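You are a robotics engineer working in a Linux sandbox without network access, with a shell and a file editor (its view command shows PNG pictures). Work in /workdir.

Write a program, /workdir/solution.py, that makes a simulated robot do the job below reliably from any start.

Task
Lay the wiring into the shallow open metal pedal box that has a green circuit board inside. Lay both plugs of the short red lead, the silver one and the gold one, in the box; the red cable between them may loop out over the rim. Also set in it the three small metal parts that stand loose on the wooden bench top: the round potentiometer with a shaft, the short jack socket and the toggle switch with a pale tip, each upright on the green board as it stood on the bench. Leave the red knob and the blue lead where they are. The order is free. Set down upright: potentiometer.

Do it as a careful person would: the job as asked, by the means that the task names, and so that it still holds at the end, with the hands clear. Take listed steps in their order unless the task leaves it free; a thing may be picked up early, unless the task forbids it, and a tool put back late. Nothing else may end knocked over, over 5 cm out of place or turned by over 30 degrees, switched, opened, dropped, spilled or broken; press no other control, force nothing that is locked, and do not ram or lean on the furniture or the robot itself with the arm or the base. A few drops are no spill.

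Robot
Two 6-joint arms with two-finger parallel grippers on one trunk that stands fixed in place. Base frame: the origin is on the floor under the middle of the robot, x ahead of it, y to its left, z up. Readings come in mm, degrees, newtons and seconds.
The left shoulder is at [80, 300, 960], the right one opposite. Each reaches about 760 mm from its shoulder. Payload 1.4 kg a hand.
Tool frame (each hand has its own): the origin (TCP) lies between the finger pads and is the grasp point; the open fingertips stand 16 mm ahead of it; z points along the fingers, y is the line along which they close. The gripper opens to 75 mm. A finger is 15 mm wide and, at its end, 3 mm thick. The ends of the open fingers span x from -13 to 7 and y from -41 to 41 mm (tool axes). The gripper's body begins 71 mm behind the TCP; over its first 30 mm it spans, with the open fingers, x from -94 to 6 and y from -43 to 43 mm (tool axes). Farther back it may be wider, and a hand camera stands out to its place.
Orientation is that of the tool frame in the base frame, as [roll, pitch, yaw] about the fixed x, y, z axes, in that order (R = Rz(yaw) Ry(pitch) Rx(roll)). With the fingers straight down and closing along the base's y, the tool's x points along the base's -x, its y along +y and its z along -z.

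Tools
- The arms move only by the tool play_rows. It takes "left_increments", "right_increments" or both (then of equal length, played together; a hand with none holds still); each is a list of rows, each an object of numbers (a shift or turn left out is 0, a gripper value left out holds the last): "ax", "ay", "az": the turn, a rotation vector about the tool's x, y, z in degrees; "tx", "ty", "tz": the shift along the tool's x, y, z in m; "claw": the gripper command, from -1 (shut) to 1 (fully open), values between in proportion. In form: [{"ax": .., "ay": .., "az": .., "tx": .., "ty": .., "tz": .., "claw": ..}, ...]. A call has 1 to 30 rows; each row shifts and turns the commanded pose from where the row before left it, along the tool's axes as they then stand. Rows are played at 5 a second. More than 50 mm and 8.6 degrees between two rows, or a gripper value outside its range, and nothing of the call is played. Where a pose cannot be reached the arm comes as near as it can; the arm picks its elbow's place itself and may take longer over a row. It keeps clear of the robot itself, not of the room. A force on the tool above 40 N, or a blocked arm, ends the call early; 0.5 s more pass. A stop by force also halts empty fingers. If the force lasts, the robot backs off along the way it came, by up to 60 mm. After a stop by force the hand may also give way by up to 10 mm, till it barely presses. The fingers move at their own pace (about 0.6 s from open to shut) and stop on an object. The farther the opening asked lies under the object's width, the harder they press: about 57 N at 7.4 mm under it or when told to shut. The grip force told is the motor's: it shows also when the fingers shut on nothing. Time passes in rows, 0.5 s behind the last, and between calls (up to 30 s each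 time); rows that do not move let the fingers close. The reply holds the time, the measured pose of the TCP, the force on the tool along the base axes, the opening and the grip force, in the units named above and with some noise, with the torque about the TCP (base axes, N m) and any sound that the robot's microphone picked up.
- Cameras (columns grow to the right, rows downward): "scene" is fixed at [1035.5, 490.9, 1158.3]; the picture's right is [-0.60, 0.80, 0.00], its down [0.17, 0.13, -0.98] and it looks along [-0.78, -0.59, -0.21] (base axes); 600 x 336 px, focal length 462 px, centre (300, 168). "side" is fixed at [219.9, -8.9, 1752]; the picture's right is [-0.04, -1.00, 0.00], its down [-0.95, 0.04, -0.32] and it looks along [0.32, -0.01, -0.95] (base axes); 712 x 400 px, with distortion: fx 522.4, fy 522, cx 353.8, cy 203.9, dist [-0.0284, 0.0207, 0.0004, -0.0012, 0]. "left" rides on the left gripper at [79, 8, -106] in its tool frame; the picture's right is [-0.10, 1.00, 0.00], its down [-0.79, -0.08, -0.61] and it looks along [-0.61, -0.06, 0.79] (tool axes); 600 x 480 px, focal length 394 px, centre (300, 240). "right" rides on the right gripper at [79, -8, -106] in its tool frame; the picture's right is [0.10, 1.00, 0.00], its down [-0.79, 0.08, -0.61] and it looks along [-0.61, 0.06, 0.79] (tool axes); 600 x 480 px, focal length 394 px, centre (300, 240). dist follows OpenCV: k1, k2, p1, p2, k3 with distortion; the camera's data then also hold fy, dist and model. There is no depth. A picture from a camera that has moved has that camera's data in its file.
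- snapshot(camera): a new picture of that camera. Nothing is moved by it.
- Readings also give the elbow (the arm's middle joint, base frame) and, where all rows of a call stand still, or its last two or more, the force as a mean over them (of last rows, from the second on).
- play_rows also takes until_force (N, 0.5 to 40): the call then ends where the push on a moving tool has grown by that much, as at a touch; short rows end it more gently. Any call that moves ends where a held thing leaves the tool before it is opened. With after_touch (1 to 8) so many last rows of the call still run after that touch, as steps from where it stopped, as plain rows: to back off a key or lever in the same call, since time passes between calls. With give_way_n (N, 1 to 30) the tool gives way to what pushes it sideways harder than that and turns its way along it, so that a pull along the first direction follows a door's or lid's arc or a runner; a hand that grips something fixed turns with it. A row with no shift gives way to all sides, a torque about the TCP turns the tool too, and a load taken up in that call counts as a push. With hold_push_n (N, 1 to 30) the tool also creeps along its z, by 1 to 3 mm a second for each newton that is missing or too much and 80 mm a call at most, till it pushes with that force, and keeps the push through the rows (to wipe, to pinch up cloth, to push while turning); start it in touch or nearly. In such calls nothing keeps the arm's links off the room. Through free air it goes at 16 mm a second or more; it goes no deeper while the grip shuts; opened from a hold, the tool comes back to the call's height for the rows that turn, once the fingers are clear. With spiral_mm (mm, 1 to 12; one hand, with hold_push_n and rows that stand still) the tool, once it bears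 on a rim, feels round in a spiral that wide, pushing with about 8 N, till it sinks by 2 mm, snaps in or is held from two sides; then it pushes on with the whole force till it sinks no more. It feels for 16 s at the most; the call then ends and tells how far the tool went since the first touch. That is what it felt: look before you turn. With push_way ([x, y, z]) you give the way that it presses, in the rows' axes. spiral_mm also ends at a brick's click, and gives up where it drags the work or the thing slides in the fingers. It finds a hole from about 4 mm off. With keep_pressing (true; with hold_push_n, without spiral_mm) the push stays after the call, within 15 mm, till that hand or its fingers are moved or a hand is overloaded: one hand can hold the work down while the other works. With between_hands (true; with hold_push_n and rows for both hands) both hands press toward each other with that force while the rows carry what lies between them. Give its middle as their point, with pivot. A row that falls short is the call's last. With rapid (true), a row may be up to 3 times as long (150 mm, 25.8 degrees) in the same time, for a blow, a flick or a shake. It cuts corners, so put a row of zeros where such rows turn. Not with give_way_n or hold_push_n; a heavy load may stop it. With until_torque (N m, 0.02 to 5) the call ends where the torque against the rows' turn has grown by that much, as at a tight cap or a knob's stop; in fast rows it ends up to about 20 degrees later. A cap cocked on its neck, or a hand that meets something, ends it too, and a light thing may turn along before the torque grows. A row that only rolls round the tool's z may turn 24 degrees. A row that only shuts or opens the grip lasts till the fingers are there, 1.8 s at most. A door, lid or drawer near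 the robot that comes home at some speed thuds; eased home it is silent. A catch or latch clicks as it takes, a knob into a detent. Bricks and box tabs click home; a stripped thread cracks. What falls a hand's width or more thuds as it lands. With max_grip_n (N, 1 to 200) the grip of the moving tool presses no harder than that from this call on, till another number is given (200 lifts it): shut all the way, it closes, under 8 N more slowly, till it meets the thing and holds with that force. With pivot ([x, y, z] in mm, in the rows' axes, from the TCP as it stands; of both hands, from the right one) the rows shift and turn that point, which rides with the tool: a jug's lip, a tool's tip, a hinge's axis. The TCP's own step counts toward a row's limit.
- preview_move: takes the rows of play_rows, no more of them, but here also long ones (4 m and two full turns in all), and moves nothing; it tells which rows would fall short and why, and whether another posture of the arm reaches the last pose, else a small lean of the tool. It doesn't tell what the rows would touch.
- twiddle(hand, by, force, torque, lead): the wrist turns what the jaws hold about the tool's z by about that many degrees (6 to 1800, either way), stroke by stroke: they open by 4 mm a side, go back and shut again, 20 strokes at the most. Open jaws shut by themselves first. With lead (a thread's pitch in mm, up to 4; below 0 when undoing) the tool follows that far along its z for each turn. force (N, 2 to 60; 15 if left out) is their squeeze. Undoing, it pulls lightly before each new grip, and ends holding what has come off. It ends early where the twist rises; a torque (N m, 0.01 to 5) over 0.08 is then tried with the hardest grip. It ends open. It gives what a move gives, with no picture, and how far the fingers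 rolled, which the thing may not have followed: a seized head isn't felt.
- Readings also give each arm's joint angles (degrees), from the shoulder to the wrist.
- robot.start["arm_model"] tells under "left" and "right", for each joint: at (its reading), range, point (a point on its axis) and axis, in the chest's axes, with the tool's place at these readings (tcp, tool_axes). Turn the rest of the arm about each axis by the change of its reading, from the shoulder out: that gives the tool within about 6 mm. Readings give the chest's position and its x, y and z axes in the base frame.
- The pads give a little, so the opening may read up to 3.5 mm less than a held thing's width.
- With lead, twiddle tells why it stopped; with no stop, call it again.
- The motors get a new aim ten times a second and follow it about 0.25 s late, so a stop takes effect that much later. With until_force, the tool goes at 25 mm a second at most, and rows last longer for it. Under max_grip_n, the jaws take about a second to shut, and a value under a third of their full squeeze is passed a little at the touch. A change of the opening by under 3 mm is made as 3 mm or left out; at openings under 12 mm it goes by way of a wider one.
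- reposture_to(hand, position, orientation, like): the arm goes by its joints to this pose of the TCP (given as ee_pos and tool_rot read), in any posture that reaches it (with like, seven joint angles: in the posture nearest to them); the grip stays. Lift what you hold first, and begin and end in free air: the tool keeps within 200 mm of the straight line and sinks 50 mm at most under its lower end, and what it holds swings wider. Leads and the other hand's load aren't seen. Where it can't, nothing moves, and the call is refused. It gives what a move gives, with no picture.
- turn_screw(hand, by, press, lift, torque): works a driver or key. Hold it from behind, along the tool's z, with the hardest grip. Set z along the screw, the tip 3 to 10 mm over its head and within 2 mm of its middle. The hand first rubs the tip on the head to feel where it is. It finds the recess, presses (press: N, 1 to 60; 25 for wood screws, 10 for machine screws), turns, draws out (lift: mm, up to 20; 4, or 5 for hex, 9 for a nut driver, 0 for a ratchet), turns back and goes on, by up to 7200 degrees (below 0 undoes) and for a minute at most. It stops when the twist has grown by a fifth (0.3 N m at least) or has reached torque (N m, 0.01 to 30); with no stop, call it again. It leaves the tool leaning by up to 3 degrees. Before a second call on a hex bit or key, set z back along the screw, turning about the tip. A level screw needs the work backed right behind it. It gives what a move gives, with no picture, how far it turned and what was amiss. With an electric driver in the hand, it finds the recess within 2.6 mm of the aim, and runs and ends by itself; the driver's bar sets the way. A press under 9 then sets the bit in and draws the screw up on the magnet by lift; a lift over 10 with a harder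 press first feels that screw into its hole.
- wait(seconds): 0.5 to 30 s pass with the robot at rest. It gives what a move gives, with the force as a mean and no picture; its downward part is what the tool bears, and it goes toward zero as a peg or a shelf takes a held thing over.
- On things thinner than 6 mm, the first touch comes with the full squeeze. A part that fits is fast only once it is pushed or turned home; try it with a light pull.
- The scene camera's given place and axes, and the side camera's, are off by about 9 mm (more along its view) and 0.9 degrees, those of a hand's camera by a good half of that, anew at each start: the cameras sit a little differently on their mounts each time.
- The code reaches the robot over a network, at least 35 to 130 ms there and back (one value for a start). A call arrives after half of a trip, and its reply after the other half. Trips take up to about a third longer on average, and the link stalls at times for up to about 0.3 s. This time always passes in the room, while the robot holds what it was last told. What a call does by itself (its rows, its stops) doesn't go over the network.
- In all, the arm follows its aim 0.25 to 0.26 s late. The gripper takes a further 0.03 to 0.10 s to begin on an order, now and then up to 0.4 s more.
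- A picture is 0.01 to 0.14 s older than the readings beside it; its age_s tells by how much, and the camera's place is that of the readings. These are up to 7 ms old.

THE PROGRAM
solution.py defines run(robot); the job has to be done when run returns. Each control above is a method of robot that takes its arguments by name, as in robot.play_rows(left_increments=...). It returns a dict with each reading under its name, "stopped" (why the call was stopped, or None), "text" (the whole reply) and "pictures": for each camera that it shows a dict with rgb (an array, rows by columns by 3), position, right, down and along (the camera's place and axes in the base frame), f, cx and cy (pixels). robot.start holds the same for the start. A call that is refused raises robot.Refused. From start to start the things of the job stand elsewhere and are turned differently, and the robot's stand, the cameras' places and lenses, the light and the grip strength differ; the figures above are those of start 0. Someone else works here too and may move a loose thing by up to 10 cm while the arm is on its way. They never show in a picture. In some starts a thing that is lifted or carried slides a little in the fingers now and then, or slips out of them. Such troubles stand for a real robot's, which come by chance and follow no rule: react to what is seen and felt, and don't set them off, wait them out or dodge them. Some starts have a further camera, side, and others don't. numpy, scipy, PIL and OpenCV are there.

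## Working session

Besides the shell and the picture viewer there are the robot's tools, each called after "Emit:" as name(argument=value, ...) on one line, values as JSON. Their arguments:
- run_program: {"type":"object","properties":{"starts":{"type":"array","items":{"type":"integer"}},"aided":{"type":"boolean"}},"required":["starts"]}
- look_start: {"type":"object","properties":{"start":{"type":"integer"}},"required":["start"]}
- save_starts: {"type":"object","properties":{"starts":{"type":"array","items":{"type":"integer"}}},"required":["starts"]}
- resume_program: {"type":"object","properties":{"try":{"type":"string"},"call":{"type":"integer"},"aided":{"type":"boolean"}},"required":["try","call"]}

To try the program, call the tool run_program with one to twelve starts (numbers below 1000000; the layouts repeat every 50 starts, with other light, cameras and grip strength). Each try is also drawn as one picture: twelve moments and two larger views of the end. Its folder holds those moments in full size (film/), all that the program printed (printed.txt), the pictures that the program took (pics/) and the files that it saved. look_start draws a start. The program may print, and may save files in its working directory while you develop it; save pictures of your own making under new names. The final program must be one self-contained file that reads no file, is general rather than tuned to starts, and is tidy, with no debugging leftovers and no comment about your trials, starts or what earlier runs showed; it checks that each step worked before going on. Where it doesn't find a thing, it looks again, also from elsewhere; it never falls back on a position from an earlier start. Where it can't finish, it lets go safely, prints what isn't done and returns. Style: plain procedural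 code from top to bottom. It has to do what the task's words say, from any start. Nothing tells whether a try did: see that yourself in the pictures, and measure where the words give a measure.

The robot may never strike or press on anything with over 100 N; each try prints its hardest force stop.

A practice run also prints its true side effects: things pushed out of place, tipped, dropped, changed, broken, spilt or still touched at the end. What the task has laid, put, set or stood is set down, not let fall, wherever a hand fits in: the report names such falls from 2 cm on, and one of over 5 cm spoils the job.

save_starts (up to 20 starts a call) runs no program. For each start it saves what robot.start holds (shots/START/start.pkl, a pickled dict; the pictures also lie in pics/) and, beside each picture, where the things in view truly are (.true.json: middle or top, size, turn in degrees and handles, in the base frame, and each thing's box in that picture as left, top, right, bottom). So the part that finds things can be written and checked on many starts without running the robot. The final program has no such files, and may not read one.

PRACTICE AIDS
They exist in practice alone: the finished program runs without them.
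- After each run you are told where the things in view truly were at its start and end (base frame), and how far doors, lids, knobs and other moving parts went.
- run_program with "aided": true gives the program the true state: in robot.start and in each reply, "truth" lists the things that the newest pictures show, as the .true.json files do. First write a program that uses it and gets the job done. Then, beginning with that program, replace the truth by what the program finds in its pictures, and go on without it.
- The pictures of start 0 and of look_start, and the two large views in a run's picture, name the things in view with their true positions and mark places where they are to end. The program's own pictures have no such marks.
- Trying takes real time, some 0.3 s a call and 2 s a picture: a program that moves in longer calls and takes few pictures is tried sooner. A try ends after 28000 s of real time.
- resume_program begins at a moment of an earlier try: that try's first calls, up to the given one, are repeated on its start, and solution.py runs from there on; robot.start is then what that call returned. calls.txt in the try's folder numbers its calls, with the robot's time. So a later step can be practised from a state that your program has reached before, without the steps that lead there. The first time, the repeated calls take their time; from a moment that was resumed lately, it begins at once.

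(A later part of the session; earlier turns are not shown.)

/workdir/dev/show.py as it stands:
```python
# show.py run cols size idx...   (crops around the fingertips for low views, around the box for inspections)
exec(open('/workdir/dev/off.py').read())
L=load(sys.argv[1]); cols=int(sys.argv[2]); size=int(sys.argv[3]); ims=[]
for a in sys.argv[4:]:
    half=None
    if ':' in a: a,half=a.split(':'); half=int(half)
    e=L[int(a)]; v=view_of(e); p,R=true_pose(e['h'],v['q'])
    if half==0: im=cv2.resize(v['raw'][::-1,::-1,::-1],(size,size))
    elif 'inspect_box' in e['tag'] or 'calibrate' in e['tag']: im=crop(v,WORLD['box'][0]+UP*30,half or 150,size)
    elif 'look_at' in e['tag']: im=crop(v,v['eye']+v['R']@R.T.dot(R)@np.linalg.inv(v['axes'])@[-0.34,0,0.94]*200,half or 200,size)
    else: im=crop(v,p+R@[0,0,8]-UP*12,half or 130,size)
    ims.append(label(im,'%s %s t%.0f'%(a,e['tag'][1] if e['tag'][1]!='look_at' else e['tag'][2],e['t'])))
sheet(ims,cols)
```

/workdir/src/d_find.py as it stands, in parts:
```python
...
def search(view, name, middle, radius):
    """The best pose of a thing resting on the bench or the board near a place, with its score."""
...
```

```bash
cd /workdir && python - <<'P'
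import re,glob,numpy as np
rows=[]
for f in sorted(glob.glob('runs/02[3-9]*/notes.txt')+glob.glob('runs/03*/notes.txt')):
    L=open(f).read().split('\n'); az=None
    for i,l in enumerate(L):
        if ' grasp jack' in l: az=float(l.split(' az ')[1].split()[0]); tilt=l.split('tilt ')[1].split()[1]
        if (' closed ' in l or 'not between' in l) and ' track jack' in L[i-1] and 'yaw' in L[i-1]:
            yaw=float(L[i-1].split('yaw ')[1]); sc=re.search(r'\] ([\d.]+) \|',L[i-1]).group(1)
            rows.append((round((yaw-az+180)%360-180),f.split('/')[1],tilt,l.split()[2] if 'closed' in l else 'none',sc,re.search(r'jack \[(.*?)\]',L[i-1]).group(1),l.split(']')[0]))
for r in sorted(rows): print(*r)
P
python dev/show.py 036_start205 3 560 14 15 16:80; cp m.png m1.png;  python dev/show.py 036_start155 3 560 15 16:80 18; python -c "
import cv2,numpy as np
cv2.imwrite('/workdir/m.png',np.vstack([cv2.imread('/workdir/m1.png'),cv2.imread('/workdir/m.png')]))"
```

```text
-153 034_start81 36 7.8 0.69 -0.3 -1.4 -1.3 [15
-150 028_start70 42 7.7 0.63  0.1 -0.2 -1.4 [17
-150 032_start70 40 7.6 0.7 -0.7 -0.9 -1.3 [15
-150 034_start120 42 7.8 0.72 -0.3 -0.7 -2.1 [15
-150 035_start170 42 7.9 0.67 -0.2 -1.3 -0.9 [15
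-146 023_start58 36 7.8 0.7 -0.  -0.1 -0.6 [24
-139 026_start65 40 7.9 0.53  0.7  0.7 -0.6 [17
-139 027_start115 42 7.8 0.45  1.   1.1 -0.2 [16
-138 033_start72 32 7.8 0.71  0.4 -1.5 -0.7 [17
-138 034_start165 40 7.9 0.5  1.3 -0.4 -1.  [16
-121 026_start108 42 7.8 0.73 -0.  -1.3 -1.8 [22
-118 023_start58 36 16.2 0.64  0.4 -0.8 -1.6 [20
-118 024_start58 36 7.8 0.66  0.1 -1.1 -1.6 [23
-111 027_start79 38 7.8 0.63 -0.1 -1.  -0.8 [16
-111 028_start129 36 7.8 0.67  1.  -0.5 -0.6 [16
-111 034_start179 38 7.8 0.65  0.8 -0.5 -0.5 [16
-108 024_start62 36 7.8 0.69  1.5  0.3 -1.7 [16
-99 032_start129 36 7.8 0.68  0.7 -0.6 -1.1 [19
-70 026_start111 48 7.7 0.63 -0.1 -1.9 -0.9 [15
-69 024_start61 48 0.0 0.56 -1.5 -1.8 -0.7 [21
-50 027_start109 50 7.8 0.33 -0.5  0.9  0.5 [16
-50 028_start71 42 7.9 0.61  1.  -1.7  0.1 [21
-50 032_start71 40 7.9 0.64  0.1 -0.8  0.2 [18
-49 035_start121 40 7.9 0.64  0.8 -1.3 -0.3 [16
-49 036_start171 40 8.0 0.62  1.1 -1.  -0.2 [18
-48 023_start59 46 7.7 0.57  1.2 -0.6 -1.2 [18
-43 024_start125 50 7.7 0.38 -0.7  0.5 -0.3 [17
-42 024_start61 48 7.8 0.6 -0.4 -0.8  1.  [26
-36 028_start71 46 7.9 0.38 -0.4 -0.6  0.9 [43
-32 026_start175 48 7.8 0.33 -0.7 -1.6 -1.1 [15
-31 023_start75 48 7.9 0.39  1.2  1.2 -0.5 [16
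-31 027_start225 48 7.8 0.37 -0.   0.  -0.2 [16
-5 024_start63 40 7.8 0.63  0.8  0.7 -0.5 [19
8 033_start74 44 7.8 0.65  1.  -0.2 -1.1 [17
9 033_start73 42 7.8 0.14 -1.8  2.5 -3.4 [19
15 023_start60 42 7.9 0.55  0.5  0.1 -0.3 [17
19 035_start130 48 8.1 0.58 -0.4  0.7  0.5 [21
20 023_start54 44 8.0 0.58 -0.4 -0.2 -1.  [18
23 027_start110 46 7.6 0.37  0.6  0.1 -0.8 [18
25 036_start155 48 7.8 0.61 -0.7  0.2  0.2 [20
26 036_start205 48 7.8 0.51 -1.   0.  -0.2 [20
27 033_start55 48 7.7 0.63  1.1  1.8 -0.4 [22
30 024_start104 44 8.0 0.59  1.9 -1.3 -0.9 [16
35 036_start155 54 7.8 0.42 -3.3  0.5  1.  [41
54 033_start55 46 0.0 0.56  0.   1.8 -1.5 [18
54 036_start155 48 0.6 0.51 -0.6  0.3 -1.7 [16
55 034_start105 48 7.9 0.46 -0.7 -0.  -0.1 [16
55 035_start155 48 8.1 0.52 -1.1 -0.1 -1.5 [16
55 036_start205 48 none 0.11 -1.4  0.1  0.1 [16
56 023_start30 46 8.1 0.38  0.3 -1.6 -0.4 [16
56 035_start130 48 0.0 0.39  1.1 -1.2 -0.1 [16
56 036_start180 48 7.8 0.47  1.4 -1.2 -0.4 [15
73 026_start64 36 7.7 0.46  1.3  0.2 -0.9 [15
90 028_start68 34 8.1 0.59  0.3 -0.6 -1.7 [15
107 034_start82 36 7.7 0.44 -0.  -1.3 -0.8 [16
123 028_start67 40 8.0 0.57  1.3 -2.1 -1.5 [15
155 026_start66 48 7.8 0.38 -0.3 -1.6 -0.1 [18
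155 027_start116 44 7.9 0.62  0.2 -1.  -0.8 [16
155 028_start166 44 7.7 0.56  1.9 -1.1 -0.3 [16
155 033_start76 40 8.0 0.65  0.6 -1.  -0.8 [16
161 033_start77 36 8.2 0.65  1.2  0.2 -0.4 [16
```

View /workdir/m.png

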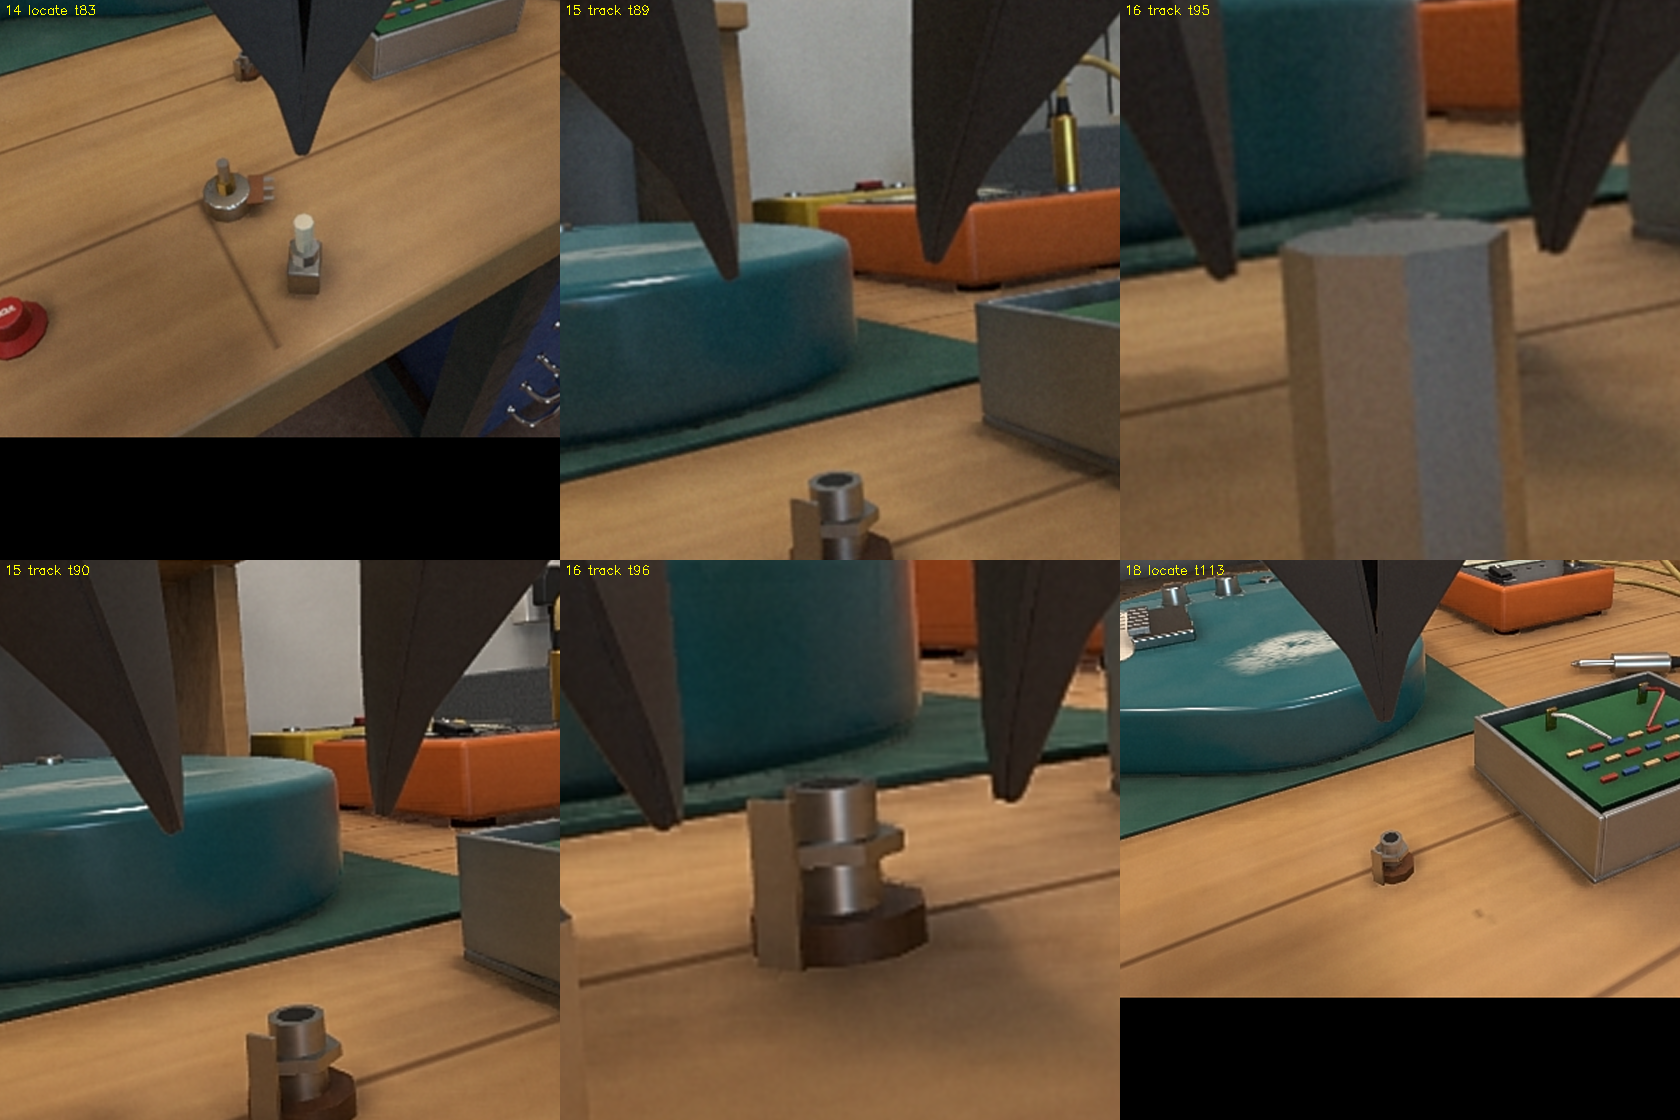

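```bash
cd /workdir && ls && cat build.sh final.sh && cat src/e_plan.py
```

```text
build.sh
dev
final.sh
keep_v1.py
m.png
m1.png
m2.png
m3.png
pics
runs
shots
solution.py
src
src_023
src_026
src_032
start0
summ.py
#!/bin/bash
cd /workdir; cat src/a_head.py src/b_arm.py src/c_see.py src/d_find.py src/e_plan.py src/f_job.py dev/hooks.py > solution.py; python -c "import ast;ast.parse(open('solution.py').read())" && echo built
#!/bin/bash
cd /workdir; python - <<'P'
import re,ast
text=''.join(open('src/%s.py'%n).read() for n in ('a_head','b_arm','c_see','d_find','e_plan','f_job'))
lines=[l for l in text.split('\n') if not l.lstrip().startswith('note(') and not l.endswith('# dev')]
text=re.sub(r'\n{4,}','\n\n\n','\n'.join(lines)).rstrip()+'\n'
ast.parse(text); assert 'note(' not in text and 'err(' not in text
open('solution.py','w').write(text); print('final',len(text.split('\n')),'lines, longest',max(map(len,text.split('\n'))))
P


# ---------------------------------------------------------------- planning

def surface(name, p, u):
    """Points all over a thing."""
    side = unit(np.cross(u, [0.6, 0.7, 0.4]))
    ring = level(np.arange(0, 360, 45)) @ [side, np.cross(u, side), u]
    return np.vstack([p + z * u + radius * ring for low, high, radius, _ in THINGS[name]["shape"]
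                      for z in np.linspace(low, high, int((high - low) / 8) + 2)])


def obstacles(without=None):
    """Points on the box and on all known things but one."""
    p, R = WORLD["box"]
    edge = np.array([[a, b] for a in np.linspace(-1, 1, 19) for b in (-1, 1)])
    walls = [np.c_[RIM[:2] * sides, np.full(len(edge), z)] for sides in (edge, edge[:, ::-1]) for z in (14, RIM[2])]
    points = p + np.vstack(walls + [POSTS + 3 * level(angle) for angle in (0, 90, 180, 270)]) @ R.T
    return np.vstack([points] + [surface(name, *SEEN[name]) for name in SEEN if name != without])


def beside(points, p, u, first, last):
    """Level distance of points from the stretch of the line p + s * u between two values of s."""
    offset = points - p
    along = np.clip((offset * u).sum(-1), first, last)
    return norm((offset - along[..., None] * u)[..., :2])


def hand_room(p, R, width, points):
    """Distance from the hand at each of many poses to the nearest of the points."""
    local = np.float32(points - p[:, None]) @ np.float32(R)
    x, y, z = np.moveaxis(local, -1, 0)
    back = np.interp(z, [-71, -48, -28, -3, 16], [-94, -90, -50, -25, -8])
    thickness = np.interp(z, [-50, -40, -3, 16], [32, 27, 8, 3])
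    fingers = np.max([x - 7 - 40 * ramp(-z, 100, 20), 0.7 * (back - x),
                      0.9 * (abs(y) - width / 2 - thickness), z - TIP[2]], axis=0)
    return np.minimum(fingers, norm(local - CAMERA) - 17).min(1)


def distance_to(name, p, u, points):
    along = (points - p) @ u
    aside = norm(points - p - along[..., None] * u)
    return np.min([np.max([low - along, along - high, aside - radius], axis=0)
                   for low, high, radius, _ in THINGS[name]["shape"]], axis=0)


def lift_over(hand, p, R, width):
    """How far each of many poses has to rise for the hand and its load to clear the known things."""
    lifts, load = np.zeros(len(p)), ARM[hand]["load"]
    if "box" in WORLD and lowest(p, R).min() < BENCH + 120:
        points = obstacles(load and load[0])
        for lift in range(0, 100, 4):
            room = hand_room(p + UP * lift, R, width, points)
            if load:
                room = np.minimum(room, distance_to(*load, (points - UP * lift - p[:, None]) @ R).min(1))
            lifts[room < 9] = lift + 4
    return lifts


def plan_hand(hand, name, target, in_hand, width, misfit):
    """The pose of least cost that brings a point of the hand to a target: (cost, position, axes)."""
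    choices = range(-72, 73, 4), range(24, 59, 2), (-24, -17, -10, -5, 0, 5, 10, 17, 24)
    swivel, tilt, lean = np.reshape(np.meshgrid(*choices), (3, -1))
    R = tool_axes(heading(target - ARM[hand]["base"]) + swivel, tilt, lean)
    p = target - R @ in_hand
    reach = slack(hand, p, R)
    cost = misfit(R, tilt) + 0.04 * abs(swivel) + 0.2 * abs(lean) + 0.3 * np.maximum(14 - reach, 0)
    cost += 0.01 * np.maximum(50 - np.degrees(joints(hand, p, R)[:, 2]), 0) ** 2
    cost[(reach < 2) | ((p + R @ CAMERA)[:, 2] < BENCH + 33)] = np.inf
    best = np.argsort(cost)[:1800]
    room = hand_room(p[best], R[best], width, obstacles(name))
    cost = cost[best] + np.maximum(9 - room, 0) + 4 * np.maximum(3 - room, 0)
    if cost.min() == np.inf:
        raise Trouble(f"the {hand} arm does not reach {np.round(target)}")
    return cost.min(), p[best[cost.argmin()]], R[best[cost.argmin()]]


def pad(name):
    """The point of the fingers that goes to a thing's grip point: their very end for low things."""
    return PAD_END if THINGS[name]["grip"] < 20 else PAD


def grip_point(name):
    p, u = SEEN[name]
    return p + u * THINGS[name]["grip"]


def plan_grasp(hand, name, wanted_tilt):
    """Cost, axes and opening of the hand for gripping a thing across its axis, from a side not yet tried."""
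    u = SEEN[name][1]

    def misfit(R, tilt):
        skew = abs(angle_between(R[:, :, 1], u) - 90)
        again = sum(np.maximum(28 - angle_between(R[:, :, 1], way), 0) for way, _ in GRIPS[name])
        return skew * (0.1 + skew / 50 if name in PLUGS else 2) + 0.03 * (tilt - wanted_tilt) ** 2 + 0.2 * again

    plans = []
    for spare, penalty in ((22, 0), (15, 3), (9, 8)):
        width = THINGS[name]["width"] + spare
        cost, _, R = plan_hand(hand, name, grip_point(name), pad(name), width, misfit)
        plans.append((cost + penalty, R, width))
    return min(plans, key=lambda plan: plan[0])


def choose_grip(hand, name):
    """Settle where to grip a plug: at its middle, unless that was tried or there is more room nearer an end."""
    costs = {}
    for place, width in PLUG_GRIPS.items():
        THINGS[name].update(grip=place, width=width)
        again = sum(place == earlier for _, earlier in GRIPS[name])
        costs[place] = plan_grasp(hand, name, 40)[0] + 0.3 * abs(place - 2) + 6 * again
    place = min(costs, key=costs.get)
    THINGS[name].update(grip=place, width=PLUG_GRIPS[place])
    note('grip', name, {k: round(float(v), 1) for k, v in costs.items()})


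def plan_release(hand, name, origin, axis, p, u):
    """The pose of the hand that gives the thing in it the pose (p, u)."""
    now = true_pose(hand)[1]

    def misfit(R, _):
        askew = angle_between(R @ axis, u)
        return (0.05 if name in PLUGS else 0.2) * askew ** 2 + 0.02 * angle_between(R[:, :, 1], now[:, 1])

    return plan_hand(hand, name, p, origin, THINGS[name]["width"] + 10, misfit)[1:]


def plan_tilt(hand, name, p, u):
    """The tilt at which to grip a thing so that the hand can give it the pose (p, u)."""
    def misfit(R, tilt):
        return 0.02 * (tilt - 36) ** 2 + abs(angle_between(R[:, :, 1], u) - 90)

    R = plan_hand(hand, name, p + u * THINGS[name]["grip"], pad(name), THINGS[name]["width"] + 10, misfit)[2]
    return angle_between(R[:, 2], -UP)


def layout_gaps(poses):
    """For arrangements of the five things, how far each may be off before it meets something or leaves the board."""
    box, R = WORLD["box"]
    posts = box + POSTS @ R.T
    radius = {name: THINGS[name]["shape"][0][2] for name in PARTS}

    def inset(points, outline):
        return (outline[:2] - abs((points - box) @ R)[..., :2]).min(-1)

    def left_of_silver(points):
        return np.cross(way, points - silver)[..., 2]

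    (silver, way), (p, u) = (poses[plug] for plug in PLUGS)
    rooms = (-46, 7), (-20, 14), (THINGS[PLUGS[1]]["grip"] - 2, 19), (20, 14), (50, 14)
    gaps = [-left_of_silver(p + s * u) - room for s, room in rooms]
    for name, other in itertools.combinations(PARTS, 2):
        gaps.append(norm((poses[name][0] - poses[other][0])[..., :2]) - radius[name] - radius[other])
    for name in PARTS:
        p = poses[name][0]
        gaps += [inset(p, BOARD) - radius[name] + 4, left_of_silver(p)]
        gaps += [norm((p - post)[..., :2]) - radius[name] - 2.5 for post in posts]
        gaps.append(beside(p, silver + 28 * way, way @ turn(-42), 0, 70) - radius[name] - 8)
    for plug in PLUGS:
        (p, u), grip = poses[plug], THINGS[plug]["grip"]
        gaps += [inset(p + s * u, BOARD) + 1 for s in (-15, 10)]
        gaps += [inset(p + s * u, RIM) - room for s, room in ((-46, 2), (grip + 4, 14), (20, 6))]
        for post in posts:
            gaps.append(beside(post, p, u, grip - 5, grip + 12) - 14)
            gaps += [beside(post, p, u, -17, 17) - 9, beside(post, p, u, -46, 70) - 5]
        for name in PARTS:
            gaps.append(beside(poses[name][0], p, u, grip - 14, grip) - THINGS[name]["room"])
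            gaps.append(beside(poses[name][0], p, u, -46, 80) - radius[name] - 5)
    return np.array(np.broadcast_arrays(*gaps))


def layout_cost(names, genes):
    """Poses and cost of arrangements; the genes are a place on the board and a heading for each thing."""
    box, R = WORLD["box"]
    poses = dict(SEEN)
    cost = 0
    for name, gene in zip(names, np.moveaxis(genes, 1, 0)):
        p = box + gene[:, :2] @ R[:, :2].T + UP * BOARD[2]
        if name in PLUGS:
            poses[name] = p + UP * (PLUG_RADIUS + 1), level(gene[:, 2])
            axes = tool_axes(gene[:, 2], 46)
            cost += np.maximum(22 - slack("right", p + UP * 32 - axes @ PAD_END, axes), 0) ** 2 / 100
            cost += ((gene[:, 2] - 8) / 35) ** 2
        else:
            poses[name] = p, np.tile(UP, (len(p), 1))
            cost += np.maximum(norm((p - ARM["left"]["base"])[:, :2]) - 620, 0) ** 2 / 2000
    cost += (angle_between(*(poses[plug][1] for plug in PLUGS)) / 22) ** 2
    return poses, cost + (np.logaddexp(0, (5 - layout_gaps(poses)) / 2) ** 2).sum(0)


def plan_layout(movable=None):
    """Poses on the board for the things outside the box and for `movable`, with the least gap they leave.

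    It is the best arrangement of several populations that are evolved side by side.
    """
    names = [name for name in THINGS if name == movable or name not in SEEN or over_box(SEEN[name][0]) < 0]
    if not names:
        return {}, np.inf
    spread = np.r_[BOARD[:2], 50]
    genes = RANDOM.uniform(-1, 1, (16, 100, len(names), 3)) * spread
    for generation in range(70):
        poses, cost = layout_cost(names, genes.reshape(-1, len(names), 3))
        best = np.argsort(cost.reshape(16, -1), axis=1)[:, :10].repeat(10, axis=1)
        changes = RANDOM.normal(size=genes.shape) * (RANDOM.random(genes.shape) < 0.3)
        genes = genes[np.arange(16)[:, None], best] + changes * spread * 0.6 * 0.945 ** generation
    layout = {name: (poses[name][0][cost.argmin()], poses[name][1][cost.argmin()]) for name in names}
    return layout, layout_gaps(SEEN | layout).min()
```

```bash
cd /workdir && cat src/f_job.py
```

```text
# ---------------------------------------------------------------- looking for things

def locate(robot, hand, name, place):
    """Look closely around a place, from other sides if need be; tell whether the thing is there."""
    hints = []
    for swivel in (0, 25, -25):
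        target = np.r_[place[:2], BENCH + 10]
        if look_pose(hand, target, 200, swivel) is None:
            continue
        view = look_at(robot, hand, target, 200, swivel)
        if over_box(target) > -70:
            follow_box(view)
        p, u, score = search(view, name, place, 160)
        note('locate', name, swivel, p, u, round(score, 2), err(robot, name, p, u))
        if score > 0.5 or score > 0.33 and any(norm(p - hint) < 8 for hint in hints):
            SEEN[name] = p, u
            return True
        if score > 0.25:
            place = p
            hints.append(p)
    return False


def find(robot, hand, name, also=()):
    """Find a thing where it was last seen, else by looking over the bench, noting others on the way."""
    if name in SEEN and locate(robot, hand, name, SEEN[name][0]):
        return
    missing = [other for other in also if other not in SEEN and other != name] + [name]
    places = [[x, y * SIDE[hand], BENCH] for y in (200, 20, 340, -140) for x in (420, 630)]
    for place in [WORLD["box"][0] + [0, 170 * SIDE[hand], 0]] + places:
        view = look_at(robot, hand, place, 300)
        for other, (p, _, score) in [(other, search(view, other, place, 220)) for other in missing]:
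            note('survey', place, other, p, round(score, 2), err(robot, other, p, _))
            if score > 0.25 and locate(robot, hand, other, p):
                missing.remove(other)
        if not missing:
            return
    if name in missing:
        raise Trouble(f"the {name} is not to be found")


def track(robot, hand, name):
    """Measure a thing again from close by; gives the score of the match."""
    p, u, score = refine(look(robot, hand), name, *SEEN[name], (2.5, 2.5, 2), (4, 4, 5) if name in PLUGS else (0, 0, 0))
    note('track', name, p - SEEN[name][0], round(score, 2), err(robot, name, p, u))
    if score > 0.3:
        SEEN[name] = p, u
    return score


def green_fits(view):
    """Whether the green in a view lies where the board is taken to be."""
    p, R = WORLD["box"]
    grid = np.mgrid[-64:65:2, -52:53:2, :1].reshape(3, -1).T + UP * BOARD[2]
    green, inset = sample(view["green"], project(view, p + grid @ R.T)), (BOARD - abs(grid))[:, :2].min(1)
    return green[inset > 0].mean() > 0.1 and green[inset < -4].sum() < 0.075 * green[inset > 0].sum()


def content_shifts(view):
    """How far the parts in the box are off their known places, for those that show close to them."""
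    parts = [name for name in PLACED if name in PARTS]
    found = [(SEEN[name][0], *refine(view, name, *SEEN[name], (2, 2, 1), (0, 0, 0))) for name in parts]
    return [p - known for known, p, _, score in found if score > 0.4 and norm(p - known) < 9]


def follow_box(view):
    """Take over the box's place from a view, moving its contents and goals along; tell whether it shows."""
    p0, R0 = WORLD["box"]
    p, R, count = fit_board(view, p0, R0)
    note('box', count, green_fits(view), p + R[:, 2] * BOARD[2] - p0 - UP * BOARD[2], np.degrees(unrot(R @ R0.T)))
    if count < 30:
        if shifts := content_shifts(view):
            p, R = p0 + np.mean(shifts, 0), R0
        elif green_fits(view):
            return True
        elif box := find_board(view, 36):
            p, R = box
        else:
            return False
    p, R = np.r_[(p + R[:, 2] * BOARD[2])[:2], BENCH], turn(heading(R[:, 0]))
    for poses in (SEEN, GOAL):
        for name, (place, axis) in poses.items():
            if over_box(place) > 0:
                poses[name] = p + R @ R0.T @ (place - p0), R @ R0.T @ axis
    WORLD["box"] = p, R
    return True


def is_in_place(name):
    p, u = SEEN[name]
    if name in PLUGS:
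        return over_box(p + np.outer([-44, 18], u)).min() > 0
    return over_box(p) > 9 and u[2] > 0.95


def inspect_box(robot, hand):
    """Check that the box and all that was put in it are still there; what is not has to be done again."""
    unseen, box_seen = list(PLACED), False
    for swivel, distance in ((0, 215), (25, 200), (-25, 200), (0, 300)):
        view = look_at(robot, hand, WORLD["box"][0] + UP * BOARD[2], distance, swivel)
        box_seen |= follow_box(view)
        for name in list(unseen):
            p, u, score = search(view, name, SEEN[name][0], 20)
            note('inspect', name, swivel, None if p is None else p - SEEN[name][0], round(score, 2), err(robot, name, p, u))
            if score > 0.38:
                SEEN[name] = p, u
                unseen.remove(name)
        if box_seen and not unseen:
            break
    PLACED[:] = [name for name in PLACED if name not in unseen and is_in_place(name)]


# ---------------------------------------------------------------- handling

def approach(robot, hand, name, tilt):
    """Bring the open fingers over a thing that keeps its place; gives their axes."""
    _, R, width = plan_grasp(hand, name, tilt)
    for attempt in range(5):
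        before = grip_point(name)
        hover = above(hand, before - R @ pad(name), R, 38)
        travel(robot, hand, *hover, width, pace=20)
        note('grasp', name, 'tilt', round(tilt), round(angle_between(R[:, 2], -UP)), 'az', round(heading(R[:, 2])), 'w', width, 'lean', round(np.degrees(np.arcsin(R[2, 1]))), 'cost', _)
        if track(robot, hand, name) > 0.3:
            if norm(grip_point(name) - before) < 5:
                return R
        else:
            find(robot, hand, name)
            if norm(grip_point(name) - before) < 7:
                travel(robot, hand, *hover, width, pace=20)
                return R
            _, R, width = plan_grasp(hand, name, tilt)
    raise Trouble(f"the {name} does not keep still")


def pick_up(robot, hand, name, tilt):
    R = approach(robot, hand, name, tilt)
    GRIPS[name].append((R[:, 1], THINGS[name]["grip"]))
    target = grip_point(name) - R @ pad(name)
    for attempt in range(3):
        if attempt:
            glide(robot, hand, np.r_[target[:2], true_pose(hand)[0][2] + 14], R, pace=5)
        glide(robot, hand, target, R, pace=5)
        settle(robot, hand, target, 1.5, 1.2)
        note('at grasp', true_pose(hand)[0] - target)
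        if track(robot, hand, name) < 0.12:
            raise Trouble(f"the {name} is not between the fingers")
        target = grip_point(name) - R @ pad(name)
        miss = target - true_pose(hand)[0]
        if norm(miss[:2]) < 3.5 and abs(miss[2]) < 3 + 8 * abs(R[2, 1]):
            break
    if norm(miss) > 7:
        raise Trouble(f"the fingers do not get down to the {name}")
    settle(robot, hand, target, 1.8, 1.5)
    set_fingers(robot, hand, 0, max_grip_n=40 if name in PLUGS else 30)
    p, R = true_pose(hand)
    axis = unit((SEEN[name][1] @ R) * [1, 0, 1])
    ARM[hand]["load"] = name, ((grip_point(name) - p) @ R) * [1, 0, 1] - axis * THINGS[name]["grip"], axis
    note('closed', ARM[hand]["width"], ARM[hand]["load"][1])
    if abs(ARM[hand]["width"] - THINGS[name]["width"]) > 4.2:
        let_go(robot, hand)
        raise Trouble(f"the fingers got no proper hold of the {name}")
    rise(robot, hand, 8)
    check_grip(hand)


def is_holding(hand):
    return ARM[hand]["load"] is not None and ARM[hand]["width"] > 2


def check_grip(hand):
    if not is_holding(hand):
        raise Trouble(f"the {ARM[hand]['load'][0]} is not in the fingers")


def measure_load(view):
    """See how the thing sits in the fingers; a match that does not lie between them is ignored."""
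    hand = view["hand"]
    name, origin, axis = ARM[hand]["load"]
    p, R = true_pose(hand, view["q"])
    seen, u, score = refine(view, name, p + R @ origin, R @ axis, (1.5, 1.5, 4), (3, 3, 3))
    note('load', name, 1, seen - p - R @ origin, u, round(angle_between(u, R @ axis)), round(score, 2), ARM[hand]["width"], err(None, name, seen, u))
    origin, axis = (seen - p) @ R, u @ R
    if score > 0.2 and (abs(origin + axis * THINGS[name]["grip"] - pad(name)) < [12, 3.5, 12]).all():
        ARM[hand]["load"] = name, origin, axis


def touch_down(robot, hand, p):
    """Lower the hand onto a position, or until what it holds bears on something."""
    sinking = True
    for step in range(25):
        miss = p - true_pose(hand)[0]
        if miss[2] > -1.5 or not sinking and strain(hand) > 10.5:
            return
        sideways = np.clip(0.6 * miss[:2], -2, 2) * (abs(miss[:2]) > 1) * sinking
        nudge(robot, hand, np.r_[sideways, np.clip(0.8 * miss[2], -4, -2)])
        sinking = p[2] - true_pose(hand)[0][2] > miss[2] + 0.7


def set_down(robot, hand):
    """Carry the load to its goal and let go of it there."""
    name = ARM[hand]["load"][0]
    target, R = plan_release(hand, *ARM[hand]["load"], *GOAL[name])
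    for attempt in range(3):
        travel(robot, hand, *above(hand, target, R, 18), pace=12)
        check_grip(hand)
        view, before = look(robot, hand), target
        measure_load(view)
        if over_box(GOAL[name][0]) > 0 and not follow_box(view):
            travel(robot, hand, *above(hand, target, R, 40), pace=12)
            if not follow_box(look(robot, hand)):
                raise Trouble("the box is no longer where it was")
        target, R = plan_release(hand, *ARM[hand]["load"], *GOAL[name])
        if norm(target - before) < 7:
            break
    note('release', name, 'tilt', round(angle_between(R[:, 2], -UP)), 'az', round(heading(R[:, 2])), 'miss', round(angle_between(R @ ARM[hand]["load"][2], GOAL[name][1])))
    glide(robot, hand, target + UP * 10, R, pace=5)
    settle(robot, hand, target + UP * 10, 1.2, 5)
    glide(robot, hand, target + UP * 3, R, pace=3)
    touch_down(robot, hand, target)
    check_grip(hand)
    note('touched', true_pose(hand)[0] - target)
    measure_load(look(robot, hand))  # dev
    note('   truth', err(robot, name, *GOAL[name]))
    if true_pose(hand)[0][2] > target[2] + 6:
        rise(robot, hand, 12)
        raise Trouble(f"something is in the way of the {name}")
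    let_go(robot, hand)
    SEEN[name] = GOAL[name]


def let_go(robot, hand):
    """Open the fingers and lift them off; if they jam as they open, they stop spreading first."""
    arm = ARM[hand]
    width = max(arm["width"] + 12, 16)
    set_fingers(robot, hand, width)
    note('opened', arm["width"] - width)
    if arm["width"] < width - 1.5:
        set_fingers(robot, hand, arm["width"] - 0.7)
    arm["load"] = None
    rise(robot, hand, 27)


def recover(robot, hand):
    """After trouble, put back what is still held, note where a lost thing fell, and lift the hand clear."""
    arm = ARM[hand]
    if is_holding(hand):
        name = arm["load"][0]
        GOAL[name] = SEEN[name]
        if tried(set_down, robot, hand):
            return
    if arm["load"]:
        name, origin, _ = arm["load"]
        p, R = true_pose(hand)
        SEEN[name] = np.r_[(p + R @ origin)[:2], SEEN[name][0][2]], SEEN[name][1]
        if is_holding(hand):
            tried(touch_down, robot, hand, p - UP * 100)
        let_go(robot, hand)
    else:
        rise(robot, hand, 27)


# ---------------------------------------------------------------- the job

def tried(step, *arguments):
    """Run a step; tell whether it worked, and print why if it did not."""
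    try:
        step(*arguments)
        return True
    except Trouble as trouble:
        print("Trouble:", trouble)
        note('TROUBLE', trouble)
        return False


def start_up(robot):
    for hand in SIDE:
        set_up_arm(hand, robot.start)
        make_view(hand, robot.start["pictures"][hand])
    for hand in SIDE:
        p, R = true_pose(hand)
        glide(robot, hand, p + [-30, 0, 90], R, pace=25)
        park(robot, hand)
    calibrate(robot, "right")
    park(robot, "right")
    calibrate(robot, "left")


def put_in(robot, hand, name):
    """Put a thing in the box, unless it is found there in a place that leaves room for the rest."""
    find(robot, hand, name, PARTS[::-1] if name in PARTS else PLUGS[::-1])
    if name in PLUGS:
        choose_grip(hand, name)
    layout, gap = plan_layout(name)
    if not is_in_place(name) or plan_layout()[1] < min(gap - 4, 0):
        GOAL[name] = layout[name]
        note('layout', round(gap, 1), layout[name][0], round(heading(layout[name][1])))
        pick_up(robot, hand, name, plan_tilt(hand, name, *GOAL[name]))
        set_down(robot, hand)
    PLACED.append(name)


def can_wait(name):
    """A plug that already lies over the box is put right last, since the cable shifts it as the other one moves."""
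    return name in PLUGS and name in SEEN and over_box(SEEN[name][0]) > 8


def choose_hand(name):
    """The left hand takes the parts and the right one the plugs, unless a thing lies too far from it."""
    hand = "left" if name in PARTS else "right"
    if name not in SEEN:
        return hand
    return min(SIDE, key=lambda other: max(norm((SEEN[name][0] - ARM[other]["base"])[:2]), 655) - (other == hand))


def run(robot):
    tries = dict.fromkeys(THINGS, 5 if tried(start_up, robot) else 0)
    hand = "left"
    while waiting := [name for name in THINGS if name not in PLACED and tries[name]]:
        name = min(waiting, key=can_wait)
        tries[name] -= 1
        if hand != choose_hand(name):
            tried(park, robot, hand)
            hand = choose_hand(name)
        note('=====', name, robot.t, robot.n)
        if not tried(put_in, robot, hand, name):
            tried(recover, robot, hand)
        tried(inspect_box, robot, hand)
    tried(park, robot, hand)
    for name in THINGS:
        print(f"The {name} is in the box." if name in PLACED else f"Not done: the {name} is not in the box.")
```

```bash
cd /workdir && cat dev/t39.py dev/t50.py dev/sum.py dev/show.py dev/ends.py dev/pics.py
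```

```text
exec(open('/workdir/dev/off.py').read())
def note(*a): pass
L=load('028_start71')
for e in L[:60]: view_of(e) if e is L[20] or e is L[55] else None
out=[]
for yaw in range(0,360,15):
    SEEN.clear(); WORLD['box']=np.array([570.,-40,860]),turn(yaw)
    out.append(plan_layout()[1])
print(np.array(out),np.mean(out))
# silver plug: planned heading against box shift in the carry and slide after release
import pickle,glob,re,numpy as np,os
np.set_printoptions(precision=0,suppress=True,linewidth=200)
rows=[]
for f in sorted(glob.glob('/workdir/runs/0[23]*/log.pkl')):
    L=pickle.load(open(f,'rb')); N=open(f.replace('log.pkl','notes.txt')).read().split('\n')
    k=[i for i,l in enumerate(N) if '===== silver' in l]
    if not k or not L[0]['truth']: continue
    rest=N[k[0]:]
    lay=[l for l in rest if ' layout ' in l][:1]; cl=[l for l in rest if ' closed ' in l][:1]
    if not lay or not cl: continue
    h=float(lay[0].split()[-1]); gap=float(lay[0].split()[2]); i0=int(re.match(r'\[(\d+)',cl[0]).group(1))
    def T(i,n):
        for t in L[i]['truth']:
            if t['name']==n: return np.array(t['centre']+[t['yaw']])
        return np.full(4,np.nan)
    js=[i for i in range(i0+1,len(L)) if 'inspect_box' in L[i]['tag']]
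    if not js: continue
    j=js[0]; B='open pedal chassis'; S='red lead silver plug'; G='red lead gold plug'
    b0=[T(i,B) for i in range(i0,-1,-1) if not np.isnan(T(i,B)[0])][0]
    s0=T(i0,S)
    rows.append((h,f.split('/')[-2],gap,b0[3]%180,(b0-s0)[:2],(T(j-1,S)-s0)[:2],np.linalg.norm((T(j,B)-b0)[:2]),(T(j,S)-T(j-1,S))[:2],(T(j,G)-T(j,S))[:2]))
for r in sorted(rows,key=lambda r:r[0]): print('%4.0f %-14s gap %4.1f yaw %3.0f box-s0 %-12s carry %-12s boxmoved %4.1f slide %-10s gold-silver %s'%r)
import glob,re,sys,numpy as np
for f in sorted(sum([glob.glob('/workdir/runs/%s*/notes.txt'%a) for a in sys.argv[1:]],[])):
    L=open(f).read().split('\n'); print('==',f.split('/')[-2],[l for l in L if 'END' in l][0][:40])
    print('   closed',[l.split()[2] for l in L if ' closed ' in l],'| grasp z',[l.split()[-1][:-1] for l in L if 'at grasp' in l],'| touched z',[l.split()[-1][:-1] for l in L if 'touched' in l])
    print('   placed err',[re.search(r'err (\[.*?\])',l)[1] for l in L if '   truth' in l and 'err' in l],'gaps',[l.split()[2] for l in L if ' layout ' in l])
    for l in L:
        if re.search('TROUBLE|SOUND|STOPPED',l): print('   ',l[:140])
# show.py run cols size idx...   (crops around the fingertips for low views, around the box for inspections)
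exec(open('/workdir/dev/off.py').read())
L=load(sys.argv[1]); cols=int(sys.argv[2]); size=int(sys.argv[3]); ims=[]
for a in sys.argv[4:]:
    half=None
    if ':' in a: a,half=a.split(':'); half=int(half)
    e=L[int(a)]; v=view_of(e); p,R=true_pose(e['h'],v['q'])
    if half==0: im=cv2.resize(v['raw'][::-1,::-1,::-1],(size,size))
    elif 'inspect_box' in e['tag'] or 'calibrate' in e['tag']: im=crop(v,WORLD['box'][0]+UP*30,half or 150,size)
    elif 'look_at' in e['tag']: im=crop(v,v['eye']+v['R']@R.T.dot(R)@np.linalg.inv(v['axes'])@[-0.34,0,0.94]*200,half or 200,size)
    else: im=crop(v,p+R@[0,0,8]-UP*12,half or 130,size)
    ims.append(label(im,'%s %s t%.0f'%(a,e['tag'][1] if e['tag'][1]!='look_at' else e['tag'][2],e['t'])))
sheet(ims,cols)
# ends.py prefix: last inspection picture of each logged run
exec(open('/workdir/dev/off.py').read())
ims=[]
for pre in sys.argv[1:]:
  for d in sorted(glob.glob('runs/%s*/log.pkl'%pre)):
    L=load(d); e=[e for e in L if 'inspect_box' in e['tag']][-1]; v=view_of(e)
    ims.append(label(crop(v,WORLD['box'][0]+UP*30,170,520),d.split('/')[1]))
sheet(ims,3)
import sys,glob,cv2,numpy as np
run,cols,size,a,b=sys.argv[1],int(sys.argv[2]),int(sys.argv[3]),int(sys.argv[4]),int(sys.argv[5])
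fs=[f for f in sorted(glob.glob('/workdir/runs/%s/pics/*.png'%run)) if a<=int(f.split('/')[-1][:3])<=b]
ims=[]
for f in fs:
    im=cv2.imread(f)[::-1,::-1][120:460,110:490]; im=cv2.resize(im,(size,int(size*340/380))).copy(); cv2.putText(im,f.split('/')[-1][:-4],(4,14),0,.5,(0,255,255),1); ims.append(im)
while len(ims)%cols: ims.append(ims[0]*0)
cv2.imwrite('/workdir/m.png',np.vstack([np.hstack(ims[i:i+cols]) for i in range(0,len(ims),cols)])); print(len(fs))
```

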